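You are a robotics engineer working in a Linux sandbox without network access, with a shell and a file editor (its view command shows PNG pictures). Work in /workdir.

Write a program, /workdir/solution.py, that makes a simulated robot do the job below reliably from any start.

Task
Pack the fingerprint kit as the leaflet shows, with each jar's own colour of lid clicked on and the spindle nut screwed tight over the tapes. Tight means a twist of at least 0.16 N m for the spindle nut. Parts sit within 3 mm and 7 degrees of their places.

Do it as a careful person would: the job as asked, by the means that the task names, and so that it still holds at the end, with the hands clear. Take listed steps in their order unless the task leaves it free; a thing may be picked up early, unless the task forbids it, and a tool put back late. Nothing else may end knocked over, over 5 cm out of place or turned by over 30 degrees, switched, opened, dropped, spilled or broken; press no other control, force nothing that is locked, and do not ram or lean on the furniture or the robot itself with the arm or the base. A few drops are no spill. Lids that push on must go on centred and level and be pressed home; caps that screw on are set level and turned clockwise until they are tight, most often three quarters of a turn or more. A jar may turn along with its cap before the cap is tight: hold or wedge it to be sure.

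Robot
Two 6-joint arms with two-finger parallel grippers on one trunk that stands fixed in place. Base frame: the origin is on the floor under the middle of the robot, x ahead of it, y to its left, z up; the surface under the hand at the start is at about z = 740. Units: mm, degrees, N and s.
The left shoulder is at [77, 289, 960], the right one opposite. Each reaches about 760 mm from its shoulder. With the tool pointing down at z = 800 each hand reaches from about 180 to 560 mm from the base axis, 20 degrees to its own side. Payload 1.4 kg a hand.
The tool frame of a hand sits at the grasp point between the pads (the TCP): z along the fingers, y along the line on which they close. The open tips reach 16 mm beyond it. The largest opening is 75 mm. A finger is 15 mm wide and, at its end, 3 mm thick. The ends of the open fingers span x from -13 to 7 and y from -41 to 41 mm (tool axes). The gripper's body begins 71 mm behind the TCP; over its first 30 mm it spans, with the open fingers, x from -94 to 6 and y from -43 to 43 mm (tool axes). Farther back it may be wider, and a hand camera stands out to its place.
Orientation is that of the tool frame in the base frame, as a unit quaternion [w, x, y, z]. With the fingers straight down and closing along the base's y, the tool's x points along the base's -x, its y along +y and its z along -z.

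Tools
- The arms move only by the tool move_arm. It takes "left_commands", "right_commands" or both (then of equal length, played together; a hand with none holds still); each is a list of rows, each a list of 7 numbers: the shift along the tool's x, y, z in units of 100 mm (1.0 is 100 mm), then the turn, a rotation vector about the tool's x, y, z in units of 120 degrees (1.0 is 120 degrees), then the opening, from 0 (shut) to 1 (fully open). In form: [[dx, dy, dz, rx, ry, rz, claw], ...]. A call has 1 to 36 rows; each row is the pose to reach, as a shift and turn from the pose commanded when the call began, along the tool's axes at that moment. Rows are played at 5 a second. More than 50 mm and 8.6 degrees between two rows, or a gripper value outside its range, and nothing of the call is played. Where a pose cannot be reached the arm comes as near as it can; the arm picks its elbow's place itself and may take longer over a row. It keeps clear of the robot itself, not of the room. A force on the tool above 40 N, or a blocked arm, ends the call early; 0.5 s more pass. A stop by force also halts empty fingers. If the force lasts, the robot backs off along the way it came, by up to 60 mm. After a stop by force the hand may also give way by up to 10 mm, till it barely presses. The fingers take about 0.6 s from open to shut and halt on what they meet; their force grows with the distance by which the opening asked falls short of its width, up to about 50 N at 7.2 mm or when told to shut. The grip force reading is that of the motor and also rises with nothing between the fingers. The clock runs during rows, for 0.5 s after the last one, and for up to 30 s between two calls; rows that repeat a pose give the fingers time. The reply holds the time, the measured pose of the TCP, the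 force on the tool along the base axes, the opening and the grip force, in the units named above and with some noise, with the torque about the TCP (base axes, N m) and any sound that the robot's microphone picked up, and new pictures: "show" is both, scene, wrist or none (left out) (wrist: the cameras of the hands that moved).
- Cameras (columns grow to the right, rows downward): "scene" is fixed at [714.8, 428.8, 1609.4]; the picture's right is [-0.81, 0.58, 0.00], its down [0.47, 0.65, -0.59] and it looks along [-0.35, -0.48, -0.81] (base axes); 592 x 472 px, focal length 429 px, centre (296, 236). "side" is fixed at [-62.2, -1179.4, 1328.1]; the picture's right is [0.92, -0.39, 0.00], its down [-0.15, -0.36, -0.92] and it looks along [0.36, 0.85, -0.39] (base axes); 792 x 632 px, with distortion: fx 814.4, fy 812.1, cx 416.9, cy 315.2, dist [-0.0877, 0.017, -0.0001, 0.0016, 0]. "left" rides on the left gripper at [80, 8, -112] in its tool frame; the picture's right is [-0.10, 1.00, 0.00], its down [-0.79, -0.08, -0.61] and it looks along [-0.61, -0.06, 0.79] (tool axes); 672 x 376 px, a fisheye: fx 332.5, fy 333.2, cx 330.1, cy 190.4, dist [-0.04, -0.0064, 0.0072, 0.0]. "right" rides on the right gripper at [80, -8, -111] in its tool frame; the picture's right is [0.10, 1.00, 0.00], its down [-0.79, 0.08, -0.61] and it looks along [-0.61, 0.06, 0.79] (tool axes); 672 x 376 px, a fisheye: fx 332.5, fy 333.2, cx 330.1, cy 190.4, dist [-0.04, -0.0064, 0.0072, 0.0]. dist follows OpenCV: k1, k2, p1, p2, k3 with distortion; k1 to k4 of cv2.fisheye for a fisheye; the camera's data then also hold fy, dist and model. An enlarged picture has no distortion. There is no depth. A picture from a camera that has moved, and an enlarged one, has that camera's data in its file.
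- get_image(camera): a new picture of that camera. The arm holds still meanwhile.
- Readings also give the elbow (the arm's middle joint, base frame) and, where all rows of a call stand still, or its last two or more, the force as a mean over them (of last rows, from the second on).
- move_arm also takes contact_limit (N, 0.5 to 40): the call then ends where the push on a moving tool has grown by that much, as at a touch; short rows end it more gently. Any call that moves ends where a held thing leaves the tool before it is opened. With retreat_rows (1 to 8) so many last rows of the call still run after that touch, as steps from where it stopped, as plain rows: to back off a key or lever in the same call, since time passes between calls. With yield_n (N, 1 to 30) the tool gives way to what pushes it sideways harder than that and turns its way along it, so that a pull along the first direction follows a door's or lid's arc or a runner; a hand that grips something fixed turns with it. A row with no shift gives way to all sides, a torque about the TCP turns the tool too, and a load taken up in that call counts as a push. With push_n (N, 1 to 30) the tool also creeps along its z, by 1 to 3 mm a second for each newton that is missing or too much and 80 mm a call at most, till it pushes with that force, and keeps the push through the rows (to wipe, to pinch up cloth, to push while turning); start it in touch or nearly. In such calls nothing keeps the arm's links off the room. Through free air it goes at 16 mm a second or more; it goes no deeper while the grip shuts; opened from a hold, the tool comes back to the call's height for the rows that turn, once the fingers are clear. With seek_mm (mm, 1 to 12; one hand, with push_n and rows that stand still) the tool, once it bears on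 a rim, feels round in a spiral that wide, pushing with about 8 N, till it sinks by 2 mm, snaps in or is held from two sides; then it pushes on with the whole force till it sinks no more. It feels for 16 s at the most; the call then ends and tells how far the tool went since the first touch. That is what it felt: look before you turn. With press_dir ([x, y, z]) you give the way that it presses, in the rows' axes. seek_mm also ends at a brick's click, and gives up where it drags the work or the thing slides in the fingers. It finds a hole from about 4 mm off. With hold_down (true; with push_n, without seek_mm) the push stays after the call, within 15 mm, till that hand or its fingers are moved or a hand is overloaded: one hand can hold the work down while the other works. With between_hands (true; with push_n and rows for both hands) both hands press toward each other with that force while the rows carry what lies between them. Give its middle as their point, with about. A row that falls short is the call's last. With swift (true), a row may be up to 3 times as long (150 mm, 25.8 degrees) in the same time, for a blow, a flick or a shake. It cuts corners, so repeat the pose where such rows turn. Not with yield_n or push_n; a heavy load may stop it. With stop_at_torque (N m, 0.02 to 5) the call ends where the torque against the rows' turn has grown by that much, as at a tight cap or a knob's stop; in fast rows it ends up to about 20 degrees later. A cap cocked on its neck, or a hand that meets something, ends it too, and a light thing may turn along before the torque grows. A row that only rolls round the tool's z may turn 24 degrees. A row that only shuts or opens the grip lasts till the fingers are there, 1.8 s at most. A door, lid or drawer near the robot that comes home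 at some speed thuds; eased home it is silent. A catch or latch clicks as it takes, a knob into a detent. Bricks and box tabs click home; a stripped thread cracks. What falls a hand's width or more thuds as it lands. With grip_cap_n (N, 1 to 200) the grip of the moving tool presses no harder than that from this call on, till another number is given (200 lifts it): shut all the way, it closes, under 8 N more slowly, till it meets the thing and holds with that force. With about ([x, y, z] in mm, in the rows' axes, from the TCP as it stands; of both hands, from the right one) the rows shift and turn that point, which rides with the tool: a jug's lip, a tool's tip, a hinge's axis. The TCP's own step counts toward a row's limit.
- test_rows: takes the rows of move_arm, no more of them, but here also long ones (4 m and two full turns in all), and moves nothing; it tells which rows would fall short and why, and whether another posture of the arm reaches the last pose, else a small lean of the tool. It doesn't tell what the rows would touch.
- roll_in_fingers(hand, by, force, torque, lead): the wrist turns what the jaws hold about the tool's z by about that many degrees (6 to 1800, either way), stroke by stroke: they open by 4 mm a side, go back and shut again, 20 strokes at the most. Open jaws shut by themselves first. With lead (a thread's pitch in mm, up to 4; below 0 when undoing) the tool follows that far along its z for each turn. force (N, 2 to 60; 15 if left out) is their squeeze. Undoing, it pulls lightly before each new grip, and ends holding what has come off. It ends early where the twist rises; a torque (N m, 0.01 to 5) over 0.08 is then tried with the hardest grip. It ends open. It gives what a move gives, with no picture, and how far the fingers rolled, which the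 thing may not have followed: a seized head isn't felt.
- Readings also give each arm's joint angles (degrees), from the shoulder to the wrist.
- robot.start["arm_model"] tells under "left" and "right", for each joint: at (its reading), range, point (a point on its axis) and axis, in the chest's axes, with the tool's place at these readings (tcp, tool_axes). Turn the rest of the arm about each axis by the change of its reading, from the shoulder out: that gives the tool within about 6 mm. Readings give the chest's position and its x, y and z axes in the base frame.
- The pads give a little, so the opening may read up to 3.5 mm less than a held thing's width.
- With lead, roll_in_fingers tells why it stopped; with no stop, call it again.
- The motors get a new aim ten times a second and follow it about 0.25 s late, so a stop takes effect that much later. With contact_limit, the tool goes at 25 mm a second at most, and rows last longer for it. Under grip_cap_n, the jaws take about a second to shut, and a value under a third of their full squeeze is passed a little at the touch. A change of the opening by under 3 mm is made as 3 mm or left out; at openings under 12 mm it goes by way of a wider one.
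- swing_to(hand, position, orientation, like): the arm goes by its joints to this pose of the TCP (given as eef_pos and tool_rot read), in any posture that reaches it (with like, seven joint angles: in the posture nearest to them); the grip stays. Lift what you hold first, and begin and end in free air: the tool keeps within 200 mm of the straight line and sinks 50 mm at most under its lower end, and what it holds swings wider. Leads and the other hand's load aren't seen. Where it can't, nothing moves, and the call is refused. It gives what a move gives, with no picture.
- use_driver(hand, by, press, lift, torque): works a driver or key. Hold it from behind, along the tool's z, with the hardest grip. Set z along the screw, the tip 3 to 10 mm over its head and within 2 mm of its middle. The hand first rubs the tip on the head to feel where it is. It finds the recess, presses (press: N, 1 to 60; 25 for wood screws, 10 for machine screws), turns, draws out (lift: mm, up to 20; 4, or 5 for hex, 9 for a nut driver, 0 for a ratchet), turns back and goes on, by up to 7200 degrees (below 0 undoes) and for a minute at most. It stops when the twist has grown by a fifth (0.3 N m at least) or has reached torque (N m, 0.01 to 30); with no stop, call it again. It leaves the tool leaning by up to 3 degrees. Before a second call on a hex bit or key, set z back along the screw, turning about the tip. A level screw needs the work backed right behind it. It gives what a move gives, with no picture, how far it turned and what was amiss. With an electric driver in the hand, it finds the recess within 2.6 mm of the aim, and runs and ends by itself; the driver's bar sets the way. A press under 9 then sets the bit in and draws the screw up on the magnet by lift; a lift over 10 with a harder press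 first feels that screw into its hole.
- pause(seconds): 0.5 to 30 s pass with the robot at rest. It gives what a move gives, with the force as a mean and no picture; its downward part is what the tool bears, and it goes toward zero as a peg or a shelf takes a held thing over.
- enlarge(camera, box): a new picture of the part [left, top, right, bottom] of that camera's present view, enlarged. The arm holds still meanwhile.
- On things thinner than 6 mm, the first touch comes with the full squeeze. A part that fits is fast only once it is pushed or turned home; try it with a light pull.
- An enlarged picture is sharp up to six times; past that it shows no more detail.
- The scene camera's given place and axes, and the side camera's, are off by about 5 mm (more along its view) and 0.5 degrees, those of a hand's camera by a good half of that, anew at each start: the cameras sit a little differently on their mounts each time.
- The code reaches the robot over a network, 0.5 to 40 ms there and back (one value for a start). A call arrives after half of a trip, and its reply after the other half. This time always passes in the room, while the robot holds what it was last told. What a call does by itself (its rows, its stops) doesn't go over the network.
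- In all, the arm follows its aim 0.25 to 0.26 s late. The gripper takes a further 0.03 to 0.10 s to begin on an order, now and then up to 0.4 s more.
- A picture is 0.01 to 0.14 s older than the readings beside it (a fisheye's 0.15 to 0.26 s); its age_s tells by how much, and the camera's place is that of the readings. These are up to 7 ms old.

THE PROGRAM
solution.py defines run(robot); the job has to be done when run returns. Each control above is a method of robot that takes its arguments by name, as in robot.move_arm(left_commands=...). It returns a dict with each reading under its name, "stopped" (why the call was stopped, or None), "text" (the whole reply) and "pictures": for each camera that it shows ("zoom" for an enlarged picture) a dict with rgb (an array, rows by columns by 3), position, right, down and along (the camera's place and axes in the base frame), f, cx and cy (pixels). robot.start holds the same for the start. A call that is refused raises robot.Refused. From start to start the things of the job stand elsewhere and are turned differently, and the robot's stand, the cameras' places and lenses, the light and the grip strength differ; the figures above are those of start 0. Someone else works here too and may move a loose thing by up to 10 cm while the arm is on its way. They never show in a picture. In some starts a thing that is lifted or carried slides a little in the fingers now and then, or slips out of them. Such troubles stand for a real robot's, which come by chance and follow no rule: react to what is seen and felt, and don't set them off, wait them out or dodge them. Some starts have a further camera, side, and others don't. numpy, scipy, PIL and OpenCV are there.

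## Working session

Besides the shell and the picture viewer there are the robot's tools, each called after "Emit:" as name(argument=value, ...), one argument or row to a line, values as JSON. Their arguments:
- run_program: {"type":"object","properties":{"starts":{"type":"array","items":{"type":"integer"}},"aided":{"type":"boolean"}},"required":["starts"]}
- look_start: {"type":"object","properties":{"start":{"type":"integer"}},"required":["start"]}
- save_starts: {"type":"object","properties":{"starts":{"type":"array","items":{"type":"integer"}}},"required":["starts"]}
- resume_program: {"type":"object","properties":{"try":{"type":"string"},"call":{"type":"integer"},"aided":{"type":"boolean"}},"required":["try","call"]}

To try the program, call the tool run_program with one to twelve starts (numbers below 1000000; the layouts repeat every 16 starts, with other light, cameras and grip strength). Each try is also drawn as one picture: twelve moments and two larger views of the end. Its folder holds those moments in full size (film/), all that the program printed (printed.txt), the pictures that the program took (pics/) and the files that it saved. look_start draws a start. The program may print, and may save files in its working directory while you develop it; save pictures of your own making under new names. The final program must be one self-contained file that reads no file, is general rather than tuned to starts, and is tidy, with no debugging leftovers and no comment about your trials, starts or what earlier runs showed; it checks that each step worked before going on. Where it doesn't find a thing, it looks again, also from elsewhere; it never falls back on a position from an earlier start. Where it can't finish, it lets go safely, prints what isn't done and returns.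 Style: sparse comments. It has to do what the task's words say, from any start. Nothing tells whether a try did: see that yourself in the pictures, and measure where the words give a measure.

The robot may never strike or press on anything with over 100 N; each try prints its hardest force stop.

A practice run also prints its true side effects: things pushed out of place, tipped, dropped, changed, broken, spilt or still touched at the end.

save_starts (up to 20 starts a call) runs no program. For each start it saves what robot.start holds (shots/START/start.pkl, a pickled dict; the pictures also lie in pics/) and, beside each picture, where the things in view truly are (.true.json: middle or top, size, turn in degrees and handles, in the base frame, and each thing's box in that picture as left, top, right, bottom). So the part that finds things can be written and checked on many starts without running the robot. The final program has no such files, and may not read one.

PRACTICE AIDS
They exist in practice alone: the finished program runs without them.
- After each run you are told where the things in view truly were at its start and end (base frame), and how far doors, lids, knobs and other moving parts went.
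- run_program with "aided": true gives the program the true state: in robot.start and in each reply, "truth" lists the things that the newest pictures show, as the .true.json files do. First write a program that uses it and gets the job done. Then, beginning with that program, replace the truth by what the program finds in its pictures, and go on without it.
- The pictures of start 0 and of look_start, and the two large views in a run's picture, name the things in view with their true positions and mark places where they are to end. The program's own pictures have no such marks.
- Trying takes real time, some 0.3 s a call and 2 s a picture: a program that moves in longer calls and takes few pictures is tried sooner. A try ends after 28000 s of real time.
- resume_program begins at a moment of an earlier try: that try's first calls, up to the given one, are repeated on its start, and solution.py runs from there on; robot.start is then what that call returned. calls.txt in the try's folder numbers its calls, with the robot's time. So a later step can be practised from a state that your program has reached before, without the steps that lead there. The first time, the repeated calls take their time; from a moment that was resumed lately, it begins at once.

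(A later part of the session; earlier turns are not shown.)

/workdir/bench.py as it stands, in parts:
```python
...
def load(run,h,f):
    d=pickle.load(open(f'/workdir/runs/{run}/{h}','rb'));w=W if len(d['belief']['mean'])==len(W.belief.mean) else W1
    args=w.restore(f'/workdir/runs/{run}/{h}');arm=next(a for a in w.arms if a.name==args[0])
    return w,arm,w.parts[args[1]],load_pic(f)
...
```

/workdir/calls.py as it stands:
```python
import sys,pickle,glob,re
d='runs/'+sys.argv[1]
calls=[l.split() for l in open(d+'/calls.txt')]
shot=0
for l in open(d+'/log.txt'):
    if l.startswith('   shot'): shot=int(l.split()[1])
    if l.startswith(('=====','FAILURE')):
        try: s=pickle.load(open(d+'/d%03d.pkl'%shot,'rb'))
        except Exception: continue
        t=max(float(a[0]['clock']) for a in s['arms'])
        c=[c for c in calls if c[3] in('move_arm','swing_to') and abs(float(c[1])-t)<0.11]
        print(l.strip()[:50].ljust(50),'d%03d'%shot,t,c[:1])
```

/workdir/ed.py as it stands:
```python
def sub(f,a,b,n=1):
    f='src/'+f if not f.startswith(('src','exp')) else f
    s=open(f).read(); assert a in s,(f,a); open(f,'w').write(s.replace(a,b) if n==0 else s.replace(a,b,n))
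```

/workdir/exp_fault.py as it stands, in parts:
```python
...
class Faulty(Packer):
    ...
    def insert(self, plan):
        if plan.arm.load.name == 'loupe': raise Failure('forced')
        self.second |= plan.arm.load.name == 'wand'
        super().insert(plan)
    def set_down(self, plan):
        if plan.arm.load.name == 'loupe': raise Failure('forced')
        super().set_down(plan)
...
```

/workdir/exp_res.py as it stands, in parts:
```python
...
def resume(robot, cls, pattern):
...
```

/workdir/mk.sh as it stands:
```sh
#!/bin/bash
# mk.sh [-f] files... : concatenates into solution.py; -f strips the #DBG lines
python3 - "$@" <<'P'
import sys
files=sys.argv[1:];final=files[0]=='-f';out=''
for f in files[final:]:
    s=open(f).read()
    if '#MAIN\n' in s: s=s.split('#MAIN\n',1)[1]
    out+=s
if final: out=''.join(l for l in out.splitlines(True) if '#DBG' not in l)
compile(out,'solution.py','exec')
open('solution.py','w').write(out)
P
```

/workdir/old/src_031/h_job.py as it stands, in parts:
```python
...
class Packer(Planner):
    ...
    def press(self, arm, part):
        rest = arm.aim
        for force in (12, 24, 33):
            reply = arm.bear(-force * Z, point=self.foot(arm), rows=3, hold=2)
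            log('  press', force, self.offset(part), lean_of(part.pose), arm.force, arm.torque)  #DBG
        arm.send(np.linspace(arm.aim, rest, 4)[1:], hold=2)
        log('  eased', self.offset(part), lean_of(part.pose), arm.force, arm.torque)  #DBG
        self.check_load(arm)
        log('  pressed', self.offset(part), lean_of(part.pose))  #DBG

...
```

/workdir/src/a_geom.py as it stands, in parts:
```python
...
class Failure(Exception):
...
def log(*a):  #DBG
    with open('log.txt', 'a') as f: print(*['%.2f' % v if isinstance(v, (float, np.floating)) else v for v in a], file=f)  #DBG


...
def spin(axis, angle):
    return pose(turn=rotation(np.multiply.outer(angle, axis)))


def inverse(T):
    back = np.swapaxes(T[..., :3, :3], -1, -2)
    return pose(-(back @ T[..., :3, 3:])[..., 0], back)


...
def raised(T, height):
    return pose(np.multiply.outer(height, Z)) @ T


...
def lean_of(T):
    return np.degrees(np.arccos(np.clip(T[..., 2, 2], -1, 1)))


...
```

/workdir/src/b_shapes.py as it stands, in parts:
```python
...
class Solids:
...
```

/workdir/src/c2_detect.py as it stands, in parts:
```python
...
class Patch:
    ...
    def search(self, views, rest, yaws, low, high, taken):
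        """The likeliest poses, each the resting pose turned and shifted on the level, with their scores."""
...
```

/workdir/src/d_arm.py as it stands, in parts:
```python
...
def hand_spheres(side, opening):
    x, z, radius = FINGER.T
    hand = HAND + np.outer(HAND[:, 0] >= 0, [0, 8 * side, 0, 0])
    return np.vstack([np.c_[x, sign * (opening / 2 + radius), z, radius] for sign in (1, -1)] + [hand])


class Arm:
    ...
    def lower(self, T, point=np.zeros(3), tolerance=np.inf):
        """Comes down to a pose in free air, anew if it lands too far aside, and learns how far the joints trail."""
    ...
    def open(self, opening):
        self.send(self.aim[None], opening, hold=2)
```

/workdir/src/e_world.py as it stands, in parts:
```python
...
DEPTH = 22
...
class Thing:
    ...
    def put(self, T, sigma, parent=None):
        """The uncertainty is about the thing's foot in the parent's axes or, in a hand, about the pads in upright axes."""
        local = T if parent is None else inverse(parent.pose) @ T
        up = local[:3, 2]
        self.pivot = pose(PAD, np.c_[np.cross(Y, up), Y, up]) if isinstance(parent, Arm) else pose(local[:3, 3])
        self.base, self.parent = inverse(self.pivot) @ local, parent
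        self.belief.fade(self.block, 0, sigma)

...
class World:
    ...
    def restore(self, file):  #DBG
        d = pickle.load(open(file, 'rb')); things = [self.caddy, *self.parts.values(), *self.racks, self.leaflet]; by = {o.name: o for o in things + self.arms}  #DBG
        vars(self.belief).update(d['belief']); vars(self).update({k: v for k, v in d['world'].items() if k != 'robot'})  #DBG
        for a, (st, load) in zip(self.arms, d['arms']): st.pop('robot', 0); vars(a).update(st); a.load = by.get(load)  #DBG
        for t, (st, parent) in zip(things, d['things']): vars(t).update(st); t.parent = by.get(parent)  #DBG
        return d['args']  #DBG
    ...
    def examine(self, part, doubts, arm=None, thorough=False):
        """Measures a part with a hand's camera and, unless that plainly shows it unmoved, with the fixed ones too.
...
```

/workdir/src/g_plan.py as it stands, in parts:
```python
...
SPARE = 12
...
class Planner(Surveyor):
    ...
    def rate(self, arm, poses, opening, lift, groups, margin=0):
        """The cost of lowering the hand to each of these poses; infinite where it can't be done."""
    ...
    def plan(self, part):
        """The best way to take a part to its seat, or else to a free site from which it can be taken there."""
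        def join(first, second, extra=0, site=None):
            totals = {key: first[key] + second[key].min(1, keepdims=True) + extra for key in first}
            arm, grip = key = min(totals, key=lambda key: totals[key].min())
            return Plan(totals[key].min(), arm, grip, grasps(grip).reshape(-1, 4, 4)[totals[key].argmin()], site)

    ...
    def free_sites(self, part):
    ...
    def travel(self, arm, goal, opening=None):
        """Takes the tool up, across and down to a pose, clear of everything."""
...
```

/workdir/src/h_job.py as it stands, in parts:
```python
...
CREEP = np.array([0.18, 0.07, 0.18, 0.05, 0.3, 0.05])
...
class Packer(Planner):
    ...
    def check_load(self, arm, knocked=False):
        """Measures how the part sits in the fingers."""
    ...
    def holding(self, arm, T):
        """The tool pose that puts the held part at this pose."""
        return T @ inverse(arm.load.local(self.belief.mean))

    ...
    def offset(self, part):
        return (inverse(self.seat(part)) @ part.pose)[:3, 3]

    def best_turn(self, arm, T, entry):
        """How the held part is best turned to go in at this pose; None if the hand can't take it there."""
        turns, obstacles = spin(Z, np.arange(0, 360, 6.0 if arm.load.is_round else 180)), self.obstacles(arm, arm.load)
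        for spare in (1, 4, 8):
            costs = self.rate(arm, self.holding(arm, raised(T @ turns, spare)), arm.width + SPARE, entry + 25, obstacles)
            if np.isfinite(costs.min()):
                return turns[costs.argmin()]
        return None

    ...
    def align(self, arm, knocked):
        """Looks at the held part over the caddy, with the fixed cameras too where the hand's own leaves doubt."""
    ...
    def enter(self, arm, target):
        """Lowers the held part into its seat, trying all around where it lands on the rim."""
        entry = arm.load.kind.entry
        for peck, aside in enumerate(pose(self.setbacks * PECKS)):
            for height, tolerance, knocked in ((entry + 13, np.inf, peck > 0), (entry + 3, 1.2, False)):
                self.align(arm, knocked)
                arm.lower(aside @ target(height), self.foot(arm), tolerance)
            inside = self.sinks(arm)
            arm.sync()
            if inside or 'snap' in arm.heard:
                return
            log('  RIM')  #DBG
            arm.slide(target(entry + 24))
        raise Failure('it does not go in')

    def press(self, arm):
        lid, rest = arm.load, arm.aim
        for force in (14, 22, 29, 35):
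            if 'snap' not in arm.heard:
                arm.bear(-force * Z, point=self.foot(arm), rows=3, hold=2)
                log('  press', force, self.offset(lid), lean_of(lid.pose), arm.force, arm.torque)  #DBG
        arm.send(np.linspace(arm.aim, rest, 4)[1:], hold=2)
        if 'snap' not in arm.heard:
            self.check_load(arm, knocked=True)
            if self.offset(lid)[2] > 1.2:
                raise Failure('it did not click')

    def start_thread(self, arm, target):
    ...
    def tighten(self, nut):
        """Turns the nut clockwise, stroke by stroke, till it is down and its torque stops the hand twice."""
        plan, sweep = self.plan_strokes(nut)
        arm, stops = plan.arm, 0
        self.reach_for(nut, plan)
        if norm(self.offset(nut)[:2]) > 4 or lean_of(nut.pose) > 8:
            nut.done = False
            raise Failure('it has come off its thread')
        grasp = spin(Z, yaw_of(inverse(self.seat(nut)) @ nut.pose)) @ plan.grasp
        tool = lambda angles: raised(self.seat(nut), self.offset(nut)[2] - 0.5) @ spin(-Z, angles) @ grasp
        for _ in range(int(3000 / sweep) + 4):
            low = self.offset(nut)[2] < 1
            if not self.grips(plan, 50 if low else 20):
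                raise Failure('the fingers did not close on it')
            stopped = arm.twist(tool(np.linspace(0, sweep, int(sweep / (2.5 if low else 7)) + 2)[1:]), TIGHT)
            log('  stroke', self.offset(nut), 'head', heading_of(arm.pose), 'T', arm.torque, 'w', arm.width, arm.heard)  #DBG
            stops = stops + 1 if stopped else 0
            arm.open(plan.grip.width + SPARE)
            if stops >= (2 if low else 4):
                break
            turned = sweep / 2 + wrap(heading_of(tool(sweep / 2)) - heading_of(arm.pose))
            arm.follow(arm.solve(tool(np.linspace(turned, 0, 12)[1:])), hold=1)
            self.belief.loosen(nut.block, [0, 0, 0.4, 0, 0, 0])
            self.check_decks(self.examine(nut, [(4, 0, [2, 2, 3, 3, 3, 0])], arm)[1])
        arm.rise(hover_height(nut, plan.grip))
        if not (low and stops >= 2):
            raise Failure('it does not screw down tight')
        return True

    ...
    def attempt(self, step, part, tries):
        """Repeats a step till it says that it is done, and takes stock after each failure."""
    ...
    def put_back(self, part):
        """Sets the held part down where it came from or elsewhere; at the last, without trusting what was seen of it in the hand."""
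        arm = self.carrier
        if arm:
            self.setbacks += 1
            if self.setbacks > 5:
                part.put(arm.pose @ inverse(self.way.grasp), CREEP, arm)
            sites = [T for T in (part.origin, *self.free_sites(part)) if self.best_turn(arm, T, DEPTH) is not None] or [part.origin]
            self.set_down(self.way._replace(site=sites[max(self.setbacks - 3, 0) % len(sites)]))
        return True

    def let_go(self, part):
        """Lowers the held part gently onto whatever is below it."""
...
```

```bash
cd /workdir && grep -n "left the tool\|leaves the tool\|slipped\|thud" runs/0[45]*_start*/log.txt | cut -c1-330; cat slips.py | head -30
```

```text
runs/043_start142/log.txt:572:    REPLY {'stopped': 'stopped in row 6 (right hand): the held thing left the tool; the commanded pose is now the measured one', 'stopped in row 6 (right hand)': 'the held thing left the tool; the commanded pose is now the measured one'} ['stopped in row 6 (right hand): the held thing left the tool;
runs/049_start144/log.txt:712:    REPLY {'stopped': 'stopped in row 6 (right hand): the held thing left the tool; the commanded pose is now the measured one', 'stopped in row 6 (right hand)': 'the held thing left the tool; the commanded pose is now the measured one'} ['stopped in row 6 (right hand): the held thing left the tool;
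runs/049_start144/log.txt:719:FAILURE lower tape it has slipped out of the fingers 
runs/049_start151/log.txt:253:    REPLY {'stopped': 'stopped in row 6 (left hand): the held thing left the tool; the commanded pose is now the measured one', 'stopped in row 6 (left hand)': 'the held thing left the tool; the commanded pose is now the measured one'} ['stopped in row 6 (left hand): the held thing left the tool; th
runs/049_start151/log.txt:254:FAILURE black jar it has slipped out of the fingers 
runs/049_start151/log.txt:1284:    REPLY {'stopped': 'stopped in row 6 (right hand): the held thing left the tool; the commanded pose is now the measured one', 'stopped in row 6 (right hand)': 'the held thing left the tool; the commanded pose is now the measured one'} ['stopped in row 6 (right hand): the held thing left the tool
runs/049_start151/log.txt:1285:FAILURE torch it has slipped out of the fingers 
runs/049_start151/log.txt:1681:    REPLY {'stopped': 'stopped in row 5 (right hand): the held thing left the tool; the commanded pose is now the measured one', 'heard': 'thud', 'stopped in row 5 (right hand)': 'the held thing left the tool; the commanded pose is now the measured one'} ['heard: thud', 'stopped in row 5 (right han
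runs/050_start120/log.txt:373:    REPLY {'stopped': 'stopped in row 6 (left hand): the held thing left the tool; the commanded pose is now the measured one', 'stopped in row 6 (left hand)': 'the held thing left the tool; the commanded pose is now the measured one', 'truth': [{'name': 'kit caddy', 'centre': [321.0, -46.0, 788.0],
runs/050_start121/log.txt:369:    REPLY {'stopped': 'stopped in row 7 (left hand): the held thing left the tool; the commanded pose is now the measured one', 'stopped in row 7 (left hand)': 'the held thing left the tool; the commanded pose is now the measured one', 'truth': [{'name': 'kit caddy', 'centre': [356.0, -18.0, 788.0],
runs/050_start121/log.txt:377:FAILURE red jar it has slipped out of the fingers 
runs/050_start139/log.txt:378:    REPLY {'stopped': 'stopped in row 7 (left hand): the held thing left the tool; the commanded pose is now the measured one', 'stopped in row 7 (left hand)': 'the held thing left the tool; the commanded pose is now the measured one', 'truth': [{'name': 'kit caddy', 'centre': [374.0, 42.0, 788.0], 
runs/050_start139/log.txt:379:FAILURE red jar it has slipped out of the fingers 
runs/050_start142/log.txt:624:    REPLY {'stopped': 'stopped in row 7 (right hand): the held thing left the tool; the commanded pose is now the measured one', 'stopped in row 7 (right hand)': 'the held thing left the tool; the commanded pose is now the measured one', 'truth': [{'name': 'kit caddy', 'centre': [407.0, -65.0, 788.0
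runs/050_start142/log.txt:636:FAILURE white cards it has slipped out of the fingers 
runs/050_start144/log.txt:464:    REPLY {'stopped': 'stopped in row 8 (left hand): the held thing left the tool; the commanded pose is now the measured one', 'heard': 'thud', 'stopped in row 8 (left hand)': 'the held thing left the tool; the commanded pose is now the measured one'} ['heard: thud', 'stopped in row 8 (left hand): 
runs/050_start151/log.txt:1265:    REPLY {'stopped': 'stopped in row 11 (right hand): the held thing left the tool; the commanded pose is now the measured one', 'stopped in row 11 (right hand)': 'the held thing left the tool; the commanded pose is now the measured one', 'truth': [{'name': 'kit caddy', 'centre': [375.0, -84.0, 78
runs/051_start156/log.txt:679:    REPLY {'stopped': 'stopped in row 18 (right hand): the held thing left the tool; the commanded pose is now the measured one', 'heard': 'thud', 'stopped in row 18 (right hand)': 'the held thing left the tool; the commanded pose is now the measured one'} ['heard: thud', 'stopped in row 18 (right h
runs/052_start161/log.txt:1878:    REPLY {'stopped': 'stopped in row 6 (right hand): the held thing left the tool; the commanded pose is now the measured one', 'stopped in row 6 (right hand)': 'the held thing left the tool; the commanded pose is now the measured one'} ['stopped in row 6 (right hand): the held thing left the tool
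runs/052_start161/log.txt:1879:FAILURE loupe it has slipped out of the fingers 
runs/052_start162/log.txt:811:    REPLY {'stopped': 'stopped in row 7 (right hand): the held thing left the tool; the commanded pose is now the measured one', 'stopped in row 7 (right hand)': 'the held thing left the tool; the commanded pose is now the measured one'} ['stopped in row 7 (right hand): the held thing left the tool;
runs/052_start162/log.txt:827:FAILURE upper tape it has slipped out of the fingers 
import sys,re,glob,numpy as np
# in-hand fits before any contact that moved much
num=lambda s:[float(x) for x in re.findall(r'-?\d+\.?\d*',s)]
for d in sorted(glob.glob('runs/%s_start*'%sys.argv[1])):
    held=False;fits=[]
    for l in open(d+'/log.txt'):
        if l.startswith('====='): part=' '.join(l.split()[1:-1]);held=False
        if l.startswith('  gripped'): held=True;k=0
        if l.startswith(('  entered','  stroke','strokes','FAILURE')): held=False
        if held and l.startswith('      ') and part in l and l.split()[0] in('left','right'): fits.append(l)
        if l.startswith('   shot') and fits:
            k+=1;v=[num(f.split('share')[1]) for f in fits]
            if (v[0][3]>4 or v[0][0]<0.6) : print(d[-3:],'%-12s'%part,k,l.split()[1],' | '.join('%.2f s%.1f %s'%(x[0],x[3],np.round(x[4:],0).astype(int)) for x in v))
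            fits=[]
```

```bash
cd /workdir && cat > /tmp/e1.py <<'E'
import sys; sys.path.insert(0,'/workdir')
from ed import sub
sub('h_job.py','''    def best_turn(self, arm, T, entry):
        """How the held part is best turned to go in at this pose; None if the hand can't take it there."""
        turns, obstacles = spin(Z, np.arange(0, 360, 6.0 if arm.load.is_round else 180)), self.obstacles(arm, arm.load)
        for spare in (1, 4, 8):
            costs = self.rate(arm, self.holding(arm, raised(T @ turns, spare)), arm.width + SPARE, entry + 25, obstacles)
            if np.isfinite(costs.min()):
''','''    def clears(self, arm, poses):
        """Whether the hand's body and camera keep off everything at these poses."""
        gaps, far = self.gaps(arm, poses, hand_spheres(arm.side, arm.width), Solids(self.obstacles(arm, arm.load)))
        return ((gaps > 1) | (far < 110)).all(-1)

    def best_turn(self, arm, T, entry):
        """How the held part is best turned to go in at this pose; None if the hand can't take it there."""
        turns, obstacles = spin(Z, np.arange(0, 360, 6.0 if arm.load.is_round else 180)), self.obstacles(arm, arm.load)
        poses = self.holding(arm, T @ turns)
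        for spare in (1, 4, 8):
            costs = self.rate(arm, raised(poses, spare), arm.width + SPARE, entry + 25, obstacles)
            costs[~self.clears(arm, poses)] = np.inf
            if np.isfinite(costs.min()):
''')
sub('h_job.py','''                self.align(arm, knocked)
                arm.lower(aside''','''                self.align(arm, knocked)
                if not self.clears(arm, target(0)):
                    raise Failure('it has swivelled too far in the fingers')
                arm.lower(aside''')
sub('h_job.py','''        lid, rest = arm.load, arm.aim
''','''        rest = arm.aim
''')
sub('h_job.py',"self.offset(lid), lean_of(lid.pose), arm.force","self.offset(arm.load), lean_of(arm.load.pose), arm.force")
sub('h_job.py','''            self.check_load(arm, knocked=True)
            if self.offset(lid)[2] > 1.2:
                raise Failure('it did not click')
''','''            raise Failure('it did not click')
''')
sub('h_job.py',"        arm, stops = plan.arm, 0\n","        arm, stops, low = plan.arm, 0, False\n")
sub('h_job.py',"            low = self.offset(nut)[2] < 1\n","            low = low or self.offset(nut)[2] < 1\n")
sub('h_job.py',"self.examine(nut, [(4, 0, [2, 2, 3, 3, 3, 0])], arm)[1])","self.examine(nut, [] if low else [(4, 0, [2, 2, 3, 3, 3, 0])], arm)[1])")
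sub('h_job.py','''        """Sets the held part down where it came from or elsewhere; at the last, without trusting what was seen of it in the hand."""
        arm = self.carrier
        if arm:
            self.setbacks += 1
            if self.setbacks > 5:
                part.put(arm.pose @ inverse(self.way.grasp), CREEP, arm)
            sites = [T for T in (part.origin, *self.free_sites(part)) if self.best_turn(arm, T, DEPTH) is not None] or [part.origin]
            self.set_down(self.way._replace(site=sites[max(self.setbacks - 3, 0) % len(sites)]))
        return True
''','''        """Sets the held part down where it came from or elsewhere; failing that, with the hand as it took it."""
        arm = self.carrier
        if arm:
            self.setbacks += 1
            sites = [T for T in (part.origin, *self.free_sites(part)) if self.best_turn(arm, T, DEPTH) is not None]
            if sites and self.setbacks < 7:
                self.set_down(self.way._replace(site=sites[max(self.setbacks - 3, 0) % len(sites)]))
            else:
                self.travel(arm, raised(part.origin @ self.way.grasp, 40))
                self.let_go(part)
        return True
''')
E
python3 /tmp/e1.py && cat src/a_geom.py | sed -n 1,209p | grep -n "def raised" -A6; cat exp_res.py exp_fault.py; python3 calls.py 055_start189 | head -40
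```

```text
75:def raised(T, height):
76-    return pose(np.multiply.outer(height, Z)) @ T
77-
78-
79-def yaw_of(T):
80-    return np.degrees(np.arctan2(T[..., 1, 0], T[..., 0, 0]))
81-
#MAIN


def resume(robot, cls, pattern):
    import glob
    start = dict(robot.start); start['pictures'] = {}
    for name in ('scene', 'side', 'left', 'right'):
        try: start['pictures'][name] = robot.get_image(camera=name)['pictures'][name]
        except robot.Refused: pass
    class R:
        def __getattr__(s, k): return getattr(robot, k)
    r = R(); r.start = start
    w = cls(r)
    here = np.r_[start['left_eef_pos'], start['right_eef_pos']]
    best = None
    for f in glob.glob('/workdir/runs/' + pattern):
        d = pickle.load(open(f, 'rb'))
        e = norm(np.concatenate([forward(s, a[0]['q'])[:3, 3] for s, a in zip((1, -1), d['arms'])]) - here) + abs(max(float(a[0].get('clock', 0)) for a in d['arms']) - start['clock'])
        if best is None or e < best[0]: best = e, f
    log('===== resume', best)
    return w, w.restore(best[1])
#MAIN


class Faulty(Packer):
    faults = {'torch': 1, 'white cards': 1}
    second = False
    def confirm(self, part, doubts, arm=None):
        if part.parent is self.caddy and self.faults.get(part.name):
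            self.faults[part.name] -= 1
            return False
        return super().confirm(part, doubts, arm)
    def insert(self, plan):
        if plan.arm.load.name == 'loupe': raise Failure('forced')
        self.second |= plan.arm.load.name == 'wand'
        super().insert(plan)
    def set_down(self, plan):
        if plan.arm.load.name == 'loupe': raise Failure('forced')
        super().set_down(plan)
    def recheck(self, part):
        return not self.second or super().recheck(part)


def run(robot):
    packer, _ = resume(robot, Faulty, '053_start169/d*.pkl')
    print(packer.work())
===== white jar 45.47                              d040 145.3 [['70', '145.3', 's', 'move_arm']]
===== red jar 50.42                                d048 190.0 [['102', '190.0', 's', 'move_arm']]
===== black lid 56.16                              d056 229.1 [['128', '229.1', 's', 'move_arm']]
===== white lid 77.34                              d076 316.0 [['184', '316.0', 's', 'move_arm']]
===== red lid 81.34                                d085 368.4 [['221', '368.4', 's', 'move_arm']]
===== white cards 98.83                            d094 434.8 [['256', '434.8', 's', 'move_arm']]
===== black cards 102.83                           d102 474.1 [['280', '474.1', 's', 'move_arm']]
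===== ink box 106.98                               d110 524.5 [['310', '524.5', 's', 'move_arm']]
FAILURE ink box it is not where it was seen        d128 571.0 [['342', '571.0', 's', 'move_arm']]
===== lower tape 135.74                            d168 696.6 [['424', '696.6', 's', 'move_arm']]
===== upper tape 140.30                            d176 731.3 [['447', '731.3', 's', 'move_arm']]
===== spindle nut 145.30                           d182 764.6 [['468', '764.6', 's', 'move_arm']]
FAILURE spindle nut it does not screw down tight   d223 1120.3 [['622', '1120.3', 's', 'move_arm']]
FAILURE spindle nut it does not screw down tight   d264 1251.1 [['705', '1251.1', 's', 'move_arm']]
===== torch 225.11                                 d301 1367.6 [['776', '1367.6', 's', 'move_arm']]
===== loupe 229.57                                 d309 1411.9 [['806', '1411.9', 's', 'move_arm']]
===== outer brush 234.08                           d317 1455.4 [['833', '1455.4', 's', 'move_arm']]
===== inner brush 238.81                           d325 1498.7 [['865', '1498.7', 's', 'move_arm']]
FAILURE inner brush the way there is blocked       d328 1524.2 [['888', '1524.2', 's', 'swing_to']]
FAILURE inner brush the way there is blocked       d328 1524.2 [['888', '1524.2', 's', 'swing_to']]
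===== wand 250.27                                  d341 1579.0 [['933', '1579.0', 's', 'move_arm']]
===== white cards 254.00                           d349 1609.3 [['955', '1609.3', 's', 'move_arm']]
===== black cards 254.85                           d351 1615.2 [['958', '1615.2', 's', 'move_arm']]
===== ink box 255.50                               d353 1615.2 [['958', '1615.2', 's', 'move_arm']]
===== torch 256.05                                 d355 1615.2 [['958', '1615.2', 's', 'move_arm']]
===== loupe 256.86                                 d357 1615.2 [['958', '1615.2', 's', 'move_arm']]
===== outer brush 257.66                           d359 1615.2 [['958', '1615.2', 's', 'move_arm']]
===== inner brush 258.59                           d361 1615.2 [['958', '1615.2', 's', 'move_arm']]
===== wand 259.62                                  d363 1615.2 [['958', '1615.2', 's', 'move_arm']]
```

```bash
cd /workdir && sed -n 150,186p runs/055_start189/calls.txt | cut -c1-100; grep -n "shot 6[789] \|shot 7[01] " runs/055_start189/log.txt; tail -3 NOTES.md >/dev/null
```

```text
150 276.2 s move_arm
151 278.1 s move_arm
152 279.1 s move_arm
153 279.8 s swing_to
154 281.7 s move_arm
155 281.7 s get_image
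156 281.9 s enlarge
157 282.1 s enlarge
158 285.9 s move_arm
159 285.9 s get_image
160 287.6 s move_arm
161 289.6 s move_arm
162 290.5 s move_arm
163 291.2 s swing_to
164 293.1 s move_arm
165 293.1 s get_image
166 293.3 s enlarge
167 293.5 s enlarge
168 297.5 s move_arm
169 297.5 s get_image
170 297.8 s enlarge
171 298.0 s enlarge
172 299.8 s move_arm
173 302.4 s move_arm
174 303.1 s swing_to
175 304.6 s move_arm
176 306.1 s move_arm
177 307.7 s move_arm
178 309.0 s move_arm
179 310.6 s move_arm
180 310.6 s get_image
181 310.7 s enlarge
182 310.9 s enlarge
183 313.9 s move_arm
184 316.0 s move_arm
185 318.4 s swing_to
186 324.0 s move_arm
467:   shot 67 t 285.90
489:   shot 68 t 293.10
490:   shot 69 t 293.10
491:   shot 70 t 293.10
499:   shot 71 t 297.50
```

```bash
cd /workdir && cat > exp_swiv.py <<'E'
#MAIN


def run(robot):
    packer, _ = resume(robot, Packer, '055_start189/h068.pkl')
    packer.restore('/workdir/runs/055_start189/d056.pkl')
    part = packer.parts['black lid']
    way = packer.plan(part)
    packer.restore('/workdir/runs/055_start189/h068.pkl')
    packer.way, packer.setbacks, packer.unsure = way, 0, False
    packer.check_load(packer.carrier, True)
    print(packer.attempt(packer.pack, part, 12))
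E
./mk.sh src/[a-h]*.py exp_res.py exp_swiv.py
```

```text
(no output)
```

Emit:
resume_program(
  try="055_start189",
  call=164,
)

```text
start 189: the program ran to its end; ended at 486 s after 114 calls; force stops 0; side effects: none; picture: runs/056_start189/film.png
truly, at the start (base frame, mm): kit caddy middle [529.0, 61.0, 788.0], turned -98.0 degrees; powder jar middle [453.0, 286.0, 763.0], turned -136.0 degrees; powder jar middle [367.0, 243.0, 763.0], turned -78.0 degrees; powder jar middle [372.0, 357.0, 763.0], turned 43.0 degrees; powder brush middle [560.0, 398.0, 813.0], turned -91.0 degrees; powder brush middle [558.0, 294.0, 813.0], turned -91.0 degrees; magnetic wand middle [559.0, 346.0, 797.0], turned -91.0 degrees; card pack middle [543.0, -245.0, 781.0], turned -89.0 degrees; card pack middle [544.0, -293.0, 781.0], turned -89.0 degrees; ink box middle [542.0, -197.0, 781.0], turned -89.0 degrees; ultraviolet torch middle [393.0, -382.0, 783.0], turned -175.0 degrees; brass loupe middle [388.0, -206.0, 762.0], turned 69.0 degrees; lifting tape roll middle [367.0, -85.0, 752.0], turned 120.0 degrees; lifting tape roll middle [343.0, -315.0, 752.0], turned 63.0 degrees; jar lid middle [729.0, 478.0, 747.0], turned 79.0 degrees; jar lid middle [477.0, 446.0, 747.0], turned -119.0 degrees
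truly, at the end (base frame, mm): kit caddy middle [529.0, 61.0, 788.0], turned -98.0 degrees; powder jar middle [507.0, 190.0, 775.0], turned 179.0 degrees; powder jar middle [498.0, 127.0, 775.0], turned 5.0 degrees; powder jar middle [489.0, 61.0, 775.0], turned 120.0 degrees; powder brush middle [560.0, 398.0, 813.0], turned -91.0 degrees; powder brush middle [558.0, 294.0, 813.0], turned -91.0 degrees; magnetic wand middle [559.0, 346.0, 797.0], turned -91.0 degrees; card pack middle [543.0, -245.0, 781.0], turned -89.0 degrees; card pack middle [544.0, -293.0, 781.0], turned -89.0 degrees; ink box middle [542.0, -197.0, 781.0], turned -89.0 degrees; ultraviolet torch middle [393.0, -382.0, 783.0], turned -175.0 degrees; brass loupe middle [388.0, -206.0, 762.0], turned 69.0 degrees; lifting tape roll middle [367.0, -85.0, 752.0], turned 120.0 degrees; lifting tape roll middle [343.0, -315.0, 752.0], turned 63.0 degrees; jar lid middle [507.0, 190.0, 796.0], turned 61.0 degrees; jar lid middle [477.0, 446.0, 747.0], turned -119.0 degrees
black lid: its place is out of reach
black lid: its place is out of reach
True
```

```bash
cd /workdir && grep -v "^      \|^   shot" runs/056_start189/log.txt | cut -c1-170
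```

```text
===== resume (np.float64(1.7590938747079197), '/workdir/runs/055_start189/h068.pkl')
direct 25.04
plan black lid 25.04 left Grip(width=44.8, tips=2.5, heading=None) pitch 51.25 heading 12.00 site None q [-15.48  83.73  30.86  14.95  87.62  -2.84]
    DOUBT caddy left share [0.1] [0.94] merit -15.11 23.33 [ 0.06 -0.82 -1.35 -0.11  0.02 -0.07]
    DOUBT black lid left+scene+side share [0.11 0.39 0.56] [0.77 0.93 0.7 ] merit -17.77 43.05 [-3.04 -0.81  0.37 -2.99 11.46  0.35]
FAILURE black lid its place is out of reach 
FAILURE black lid its place is out of reach 
  travel left [723.53 477.92 796.92] via 0.00 0.00 946.92 540.00 1.14 [0.8  0.8  0.69]
  travel left [ 211.62  408.07 1052.45] via 0.00 0.00 829.19 800.00 2.16 [1. 1. 1.]
gone ['black lid']
found black lid 0.78 [744.31 482.63] 0.00 next [0.]
found spindle nut 0.85 [696.12 100.3 ] 0.00 next [0.]
direct 34.53
plan black lid 34.53 left Grip(width=44.8, tips=2.5, heading=None) pitch 53.75 heading 12.00 site None q [-15.13  86.34  27.01  13.72  87.5   -2.68]
  travel left [733.83 480.55 799.25] via 0.00 0.00 799.25 800.00 1.36 [1.   0.85 0.94]
    DOUBT black lid left share [0.26] [0.9] merit -9.09 11.26 [-3.2  -0.57 -4.81 -0.19  0.54  0.02]
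    DOUBT black lid left+scene+side share [0.26 0.97 0.8 ] [0.9  0.98 0.8 ] merit 26.10 55.64 [-3.2  -0.57 -4.81 -0.19  0.54  0.02]
    lower [ 0.53 -0.34  0.43] dq [-0.4   3.24 -1.28 -1.11  0.    0.  ] err [-0.03  0.76 -1.71  1.45  0.35  0.12]
    lower [-0.62  0.3  -1.12] dq [-0.16  3.78 -3.22 -0.49  0.    0.  ] err [-0.09  0.15 -0.47  0.19 -0.1  -0.  ]
  off [1.21 0.48 0.22 0.33 0.07 0.21]
  gripped 42.80
  in hand [-0.18 -0.44  1.4  -0.03  0.34  0.5 ] 42.80
  bring -14.21 [ 13.73  29.47 131.1  -33.45  89.72  -0.79]
  travel left [500.97 193.93 839.18] via 0.00 0.00 958.44 540.00 1.14 [0.45 0.8  0.45]
  align [ 0.87 -0.43 34.67] 0.25 +- [0.6  0.16 0.07 0.1  0.14 0.71] force [0.  0.4 3.1] cams 1
  watched [ 1.14  1.6  34.53] 0.29
    lower [-0.64  1.06 -2.21] dq [ 0.21  1.85  0.8  -2.45  0.73  0.  ] err [ 0.06 -0.28 -0.05  0.04 -0.06  0.06]
    DOUBT black lid left share [0.87] [0.93] merit 19.80 20.35 [-1.87  0.11  0.12  0.2  -0.04 -0.01]
  align [-1.4  -0.64 21.1 ] 0.30 +- [0.05 0.06 0.04 0.09 0.1  0.71] force [0.3 0.8 3. ] cams 3
    lower [-0.78  0.27 -1.65] dq [ 0.2   1.68  0.14 -1.86  0.    0.  ] err [ 0.01 -0.2  -0.17  0.27 -0.11 -0.03]
  crept 7 11.35 [-0.04  2.44 -0.7 ] force 15.50
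  press 14 [ 0.21  0.18 -2.52] 0.93 [-4.1  1.1 14. ] [-0.03 -0.08 -0.01]
    REPLY {'heard': 'snap'} ['heard: snap']
  press 22 [ 0.1  -3.4  -6.35] 0.98 [-3.6  0.1 19.7] [-0.01 -0.07  0.05]
```

View /workdir/runs/056_start189/film.png

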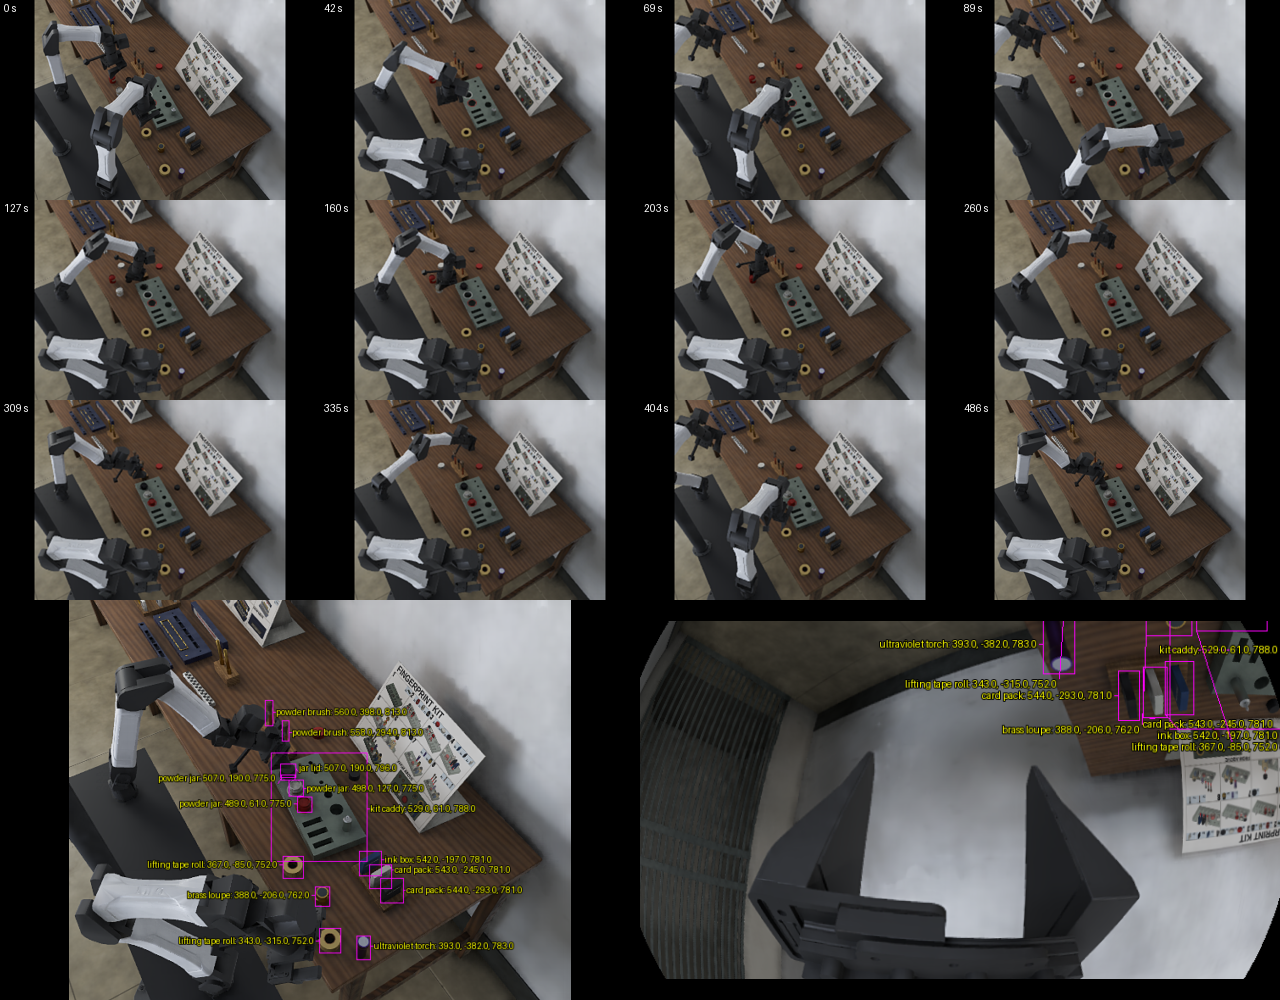

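```bash
cd /workdir && cat > t60.py <<'E'
import glob,re,numpy as np
for f in sorted(glob.glob('runs/05[1235]_start*/log.txt')):
    out=[];stop=False;sweep=0
    for l in open(f):
        if l.startswith('strokes'):
            v=l.split();h0=float(v[-2]);sweep=float(v[-1]);out.append('|%s%d p%s'%(v[2][0],sweep,v[4][:2]));n=0
        if 'REPLY' in l and 'torque' in l and "'stopped'" in l: stop=re.search(r'torque[^;]*?([\d.]+) N m',l); stop=stop.group(1) if stop else '?'
        if l.startswith('  gripped'): stop=False
        if l.startswith('  stroke '):
            z=float(re.search(r'\[([^\]]*)\]',l).group(1).split()[2]);h=float(re.search(r'head ([-\d.]+)',l).group(1))
            T=re.search(r'T \[([^\]]*)\]',l).group(1).split()[2]
            turned=(h0-h+60)%360-60
            n+=1
            if stop or turned<sweep-15: out.append('#%d z%.1f %d°%s'%(n,z,turned,'*'+stop if stop else ''))
    print(f[5:17],' '.join(out))
E
python3 t60.py; grep -h "torque" runs/055_start187/log.txt | head -2 | cut -c1-400
```

```text
051_start152 |r192 p-0 #11 z0.0 163°*? #12 z-0.5 0°*?
051_start153 |r192 p-0 |r168 p-0 #13 z-0.1 58°*? #14 z-0.3 3°*?
051_start154 |r192 p-0 #12 z-0.3 12°*? #13 z-0.3 1°*?
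051_start155 |l192 p-5 #12 z-0.8 49°*? #13 z-1.1 2°*?
051_start156 |r144 p15 #15 z-0.1 72°*? #16 z-0.3 4°*?
051_start157 |r120 p43 #19 z0.6 29°*? #20 z0.3 5°*?
051_start158 |r192 p-0 |r180 p-0 #12 z-0.2 107°*? #13 z-0.5 1°*?
051_start159 |r192 p-0 #11 z0.5 165°*? #12 z-0.2 0°*?
052_start160 |r132 p46 #18 z0.1 19°*? #19 z0.2 5°*?
052_start161 |l192 p5. #11 z0.1 157°*? #12 z-0.4 0°*?
052_start162 |r192 p10 #11 z0.5 156°*? #12 z0.1 2°*?
052_start163 |r192 p-0 #11 z0.4 163°*? #12 z-0.2 1°*?
052_start164 |l192 p-0 #11 z0.3 184°*? #12 z-0.2 0°*?
052_start165 |l144 p20 #15 z0.4 111°*? #16 z0.1 0°*?
052_start166 
052_start167 |r192 p-0 #12 z-0.7 47°*? #13 z-0.8 2°*?
053_start166 |r192 p-0 #12 z-0.3 6°*? #13 z-0.3 1°*?
053_start168 |r192 p5. #11 z0.7 159°*? #12 z0.3 0°*?
053_start169 |r192 p-0 #11 z0.3 164°*? #12 z-0.3 0°*?
053_start170 |r192 p-0 #12 z-0.2 1°*? #13 z-0.3 0°*?
053_start171 |l192 p-0 #12 z-0.2 51°*? #13 z-0.5 1°*?
053_start172 |r192 p10 #11 z0.1 161°*? #12 z-0.3 1°*?
053_start173 |r108 p41 #21 z0.3 4°*? #22 z0.2 1°*?
053_start174 |r192 p-0 #11 z0.2 164°*? #12 z-0.3 1°*?
053_start175 |r192 p-5 #12 z-0.6 6°*? #13 z-0.8 1°*?
053_start176 |r132 p47 #18 z0.5 130°*? #19 z0.1 1°*?
055_start177 |l192 p5. #12 z-0.2 5°*? #13 z-0.2 1°*?
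055_start178 |r192 p10 #11 z0.4 183°*? #12 z-0.0 0°*?
055_start179 |r192 p-0 #11 z0.7 166°*? #12 z-0.1 1°*?
055_start180 |l192 p-5 #11 z-0.0 186°*? #12 z-0.4 2°*?
055_start181 |l144 p20 #15 z0.4 119°*? #16 z0.1 0°*?
055_start182 |r192 p-0 #12 z-0.1 6°*? #13 z-0.5 1°*?
055_start183 |r192 p-0 #11 z-0.3 184°*? #12 z-0.8 0°*?
055_start184 |r192 p-5 #11 z0.1 184°*? #12 z-0.3 0°*?
055_start185 |r192 p-0 #11 z0.6 185°*? #12 z0.1 0°*?
055_start186 |r192 p-0 #11 z-0.2 162°*? #12 z-0.7 0°*?
055_start187 |l192 p-5 #12 z-0.3 49°*? #13 z-0.6 2°*?
055_start189 |r120 p46 #19 z0.4 43°*? #20 z3.0 13°*? #21 z2.8 15°*? #22 z3.1 15°*? |r108 p38 #1 z2.8 5°*? #2 z3.4 8°*? #3 z3.0 7°*? #4 z3.3 9°*? |l96 p56 #1 z3.2 9°*? #2 z0.1 0°*?
    REPLY {'stopped': 'stopped in row 22 (left hand): the torque grew by the amount asked; the commanded pose is now the measured one', 'stopped in row 22 (left hand)': 'the torque grew by the amount asked; the commanded pose is now the measured one'} ['stopped in row 22 (left hand): the torque grew by the amount asked; the commanded pose is now the measured one']
    REPLY {'stopped': 'stopped in row 3 (left hand): the torque grew by the amount asked; the commanded pose is now the measured one', 'stopped in row 3 (left hand)': 'the torque grew by the amount asked; the commanded pose is now the measured one'} ['stopped in row 3 (left hand): the torque grew by the amount asked; the commanded pose is now the measured one']
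```

```bash
cd /workdir && grep -oh "'heard': '[^']*'" runs/0[45]*_start*/log.txt | sort | uniq -c; grep -h "hardest at" runs/05[1235]_start*/log.txt | grep -o "stopped in row[^;]*;" | sed 's/row [0-9]*//' | sort | uniq -c | sort -rn | head; python3 st.py 055; cat mk.sh lint.py
```

```text
    236 'heard': 'snap'
      3 'heard': 'thud'
     16 stopped in  (right hand): the torque grew by the amount asked;
      8 stopped in  (right hand)': 'the torque grew by the amount asked;
      4 stopped in  (left hand): the torque grew by the amount asked;
      2 stopped in  (left hand): the force on the tool passed its limit at 44 N (the readings are from after the stop);
      2 stopped in  (left hand): the force on the tool passed its limit at 41 N (the readings are from after the stop);
      2 stopped in  (left hand)': 'the torque grew by the amount asked;
      1 stopped in  (left hand)': 'the force on the tool passed its limit at 44 N (the readings are from after the stop);
      1 stopped in  (left hand)': 'the force on the tool passed its limit at 41 N (the readings are from after the stop);
## 055_start177
   black lid: L42/19 RIM snap
   spindle nut: R-5/6 <the torque grew by the amo> strokes left 5.00 192.00 <the torque grew by the amo>*2
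   loupe: R5/5 F(it is not where it was s) R5/6
## 055_start178
   white lid: L10/13 RIM snap
   red lid: R35/17 RIM snap
   spindle nut: R10/7 <the torque grew by the amo> strokes right 10.00 192.00 <the torque grew by the amo>*2
## 055_start179
   spindle nut: R35/11 strokes right -0.00 192.00 <the torque grew by the amo>*2
## 055_start180
   spindle nut: R15/9 strokes left -5.00 192.00 <the torque grew by the amo>*2
## 055_start181
   white lid: R31/16 RIM snap
   red lid: L38/19 RIM snap
   ink box: R-15/32e> L30/20
   spindle nut: R50/19 seek strokes left 20.00 144.00 <the torque grew by the amo>*2
## 055_start182
   black jar: L-10/11 F(it is not where it was s) L-5/11
   white lid: L-10/12 RIM snap
   spindle nut: R-5/6 <the torque grew by the amo> strokes right -0.00 192.00 <the torque grew by the amo>*2
   inner brush: L-10/2 F(it does not sit right) L-0/2
## 055_start183
   white lid: L30/16 RIM snap
   red lid: L36/17 RIM snap
   spindle nut: R-0/6 <the torque grew by the amo> strokes right -0.00 192.00 <the torque grew by the amo>*2
## 055_start184
   spindle nut: R-5/6 <the torque grew by the amo> strokes right -5.00 192.00 <the torque grew by the amo>*2
   outer brush: L-25/14 RIM
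## 055_start185
   spindle nut: R25/9 <the torque grew by the amo> strokes right -0.00 192.00 <the torque grew by the amo>*2
   outer brush: L20/6 RIM ns
## 055_start186
   red lid: L-15/13 RIM*2 snap
   white cards: R25/9e RIM
   spindle nut: L-5/7 strokes right -0.00 192.00 <the torque grew by the amo>*2
## 055_start187
   spindle nut: R-25/11 strokes left -5.00 192.00 <the torque grew by the amo>*2
## 055_start189
   black lid: L51/25 RIM*2 <the force on the tool pass>*2
   white lid: L10/12 RIM snap
   red lid: L41/20 RIM snap
   ink box: R10/8e*2 F(it is not where it was s) R20/17
   spindle nut: L43/59 strokes right 46.25 120.00 <the torque grew by the amo>*4 F(it does not screw down t) strokes right 38.75 108.00 <the torque grew by the amo>*4 F(it does not screw down t) strokes left 56.25 96.00 <the torque grew by the amo>*2
   inner brush: L-30/13 F(the way there is blocked)*2 L30/14
#!/bin/bash
# mk.sh [-f] files... : concatenates into solution.py; -f strips the #DBG lines
python3 - "$@" <<'P'
import sys
files=sys.argv[1:];final=files[0]=='-f';out=''
for f in files[final:]:
    s=open(f).read()
    if '#MAIN\n' in s: s=s.split('#MAIN\n',1)[1]
    out+=s
if final: out=''.join(l for l in out.splitlines(True) if '#DBG' not in l)
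compile(out,'solution.py','exec')
open('solution.py','w').write(out)
P
import ast,collections,re
src=open('solution.py').read();t=ast.parse(src)
loads=collections.Counter();stores=collections.defaultdict(list)
for n in ast.walk(t):
    if isinstance(n,ast.Name) and isinstance(n.ctx,ast.Load): loads[n.id]+=1
    elif isinstance(n,ast.Attribute):
        if isinstance(n.ctx,ast.Load): loads[n.attr]+=1
        else: stores[n.attr].append(n.lineno)
    elif isinstance(n,(ast.FunctionDef,ast.ClassDef)): stores[n.name].append(n.lineno)
    elif isinstance(n,ast.Name): stores[n.id].append(n.lineno)
    elif isinstance(n,ast.alias): stores[n.asname or n.name].append(n.lineno)
print('unused:',{k:v for k,v in stores.items() if not loads[k] and not k.startswith('_')})
for f in ast.walk(t):
    if isinstance(f,ast.FunctionDef):
        L={n.id for n in ast.walk(f) if isinstance(n,ast.Name) and isinstance(n.ctx,ast.Load)}
        S={n.id for n in ast.walk(f) if isinstance(n,ast.Name) and isinstance(n.ctx,ast.Store)}|{a.arg for a in f.args.args}
        u=S-L-{'_','self'}
        if u: print(f.name,f.lineno,u)
import builtins
defined=set(stores)|set(dir(builtins))|{a.arg for f in ast.walk(t) if isinstance(f,ast.arguments) for a in f.args+[x for x in (f.vararg,f.kwarg) if x]}|{h.name for h in ast.walk(t) if isinstance(h,ast.ExceptHandler)}
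print('undefined:',{n.id for n in ast.walk(t) if isinstance(n,ast.Name) and n.id not in defined})
print([ (i+1,len(l)) for i,l in enumerate(src.split('\n')) if len(l)>135])
```

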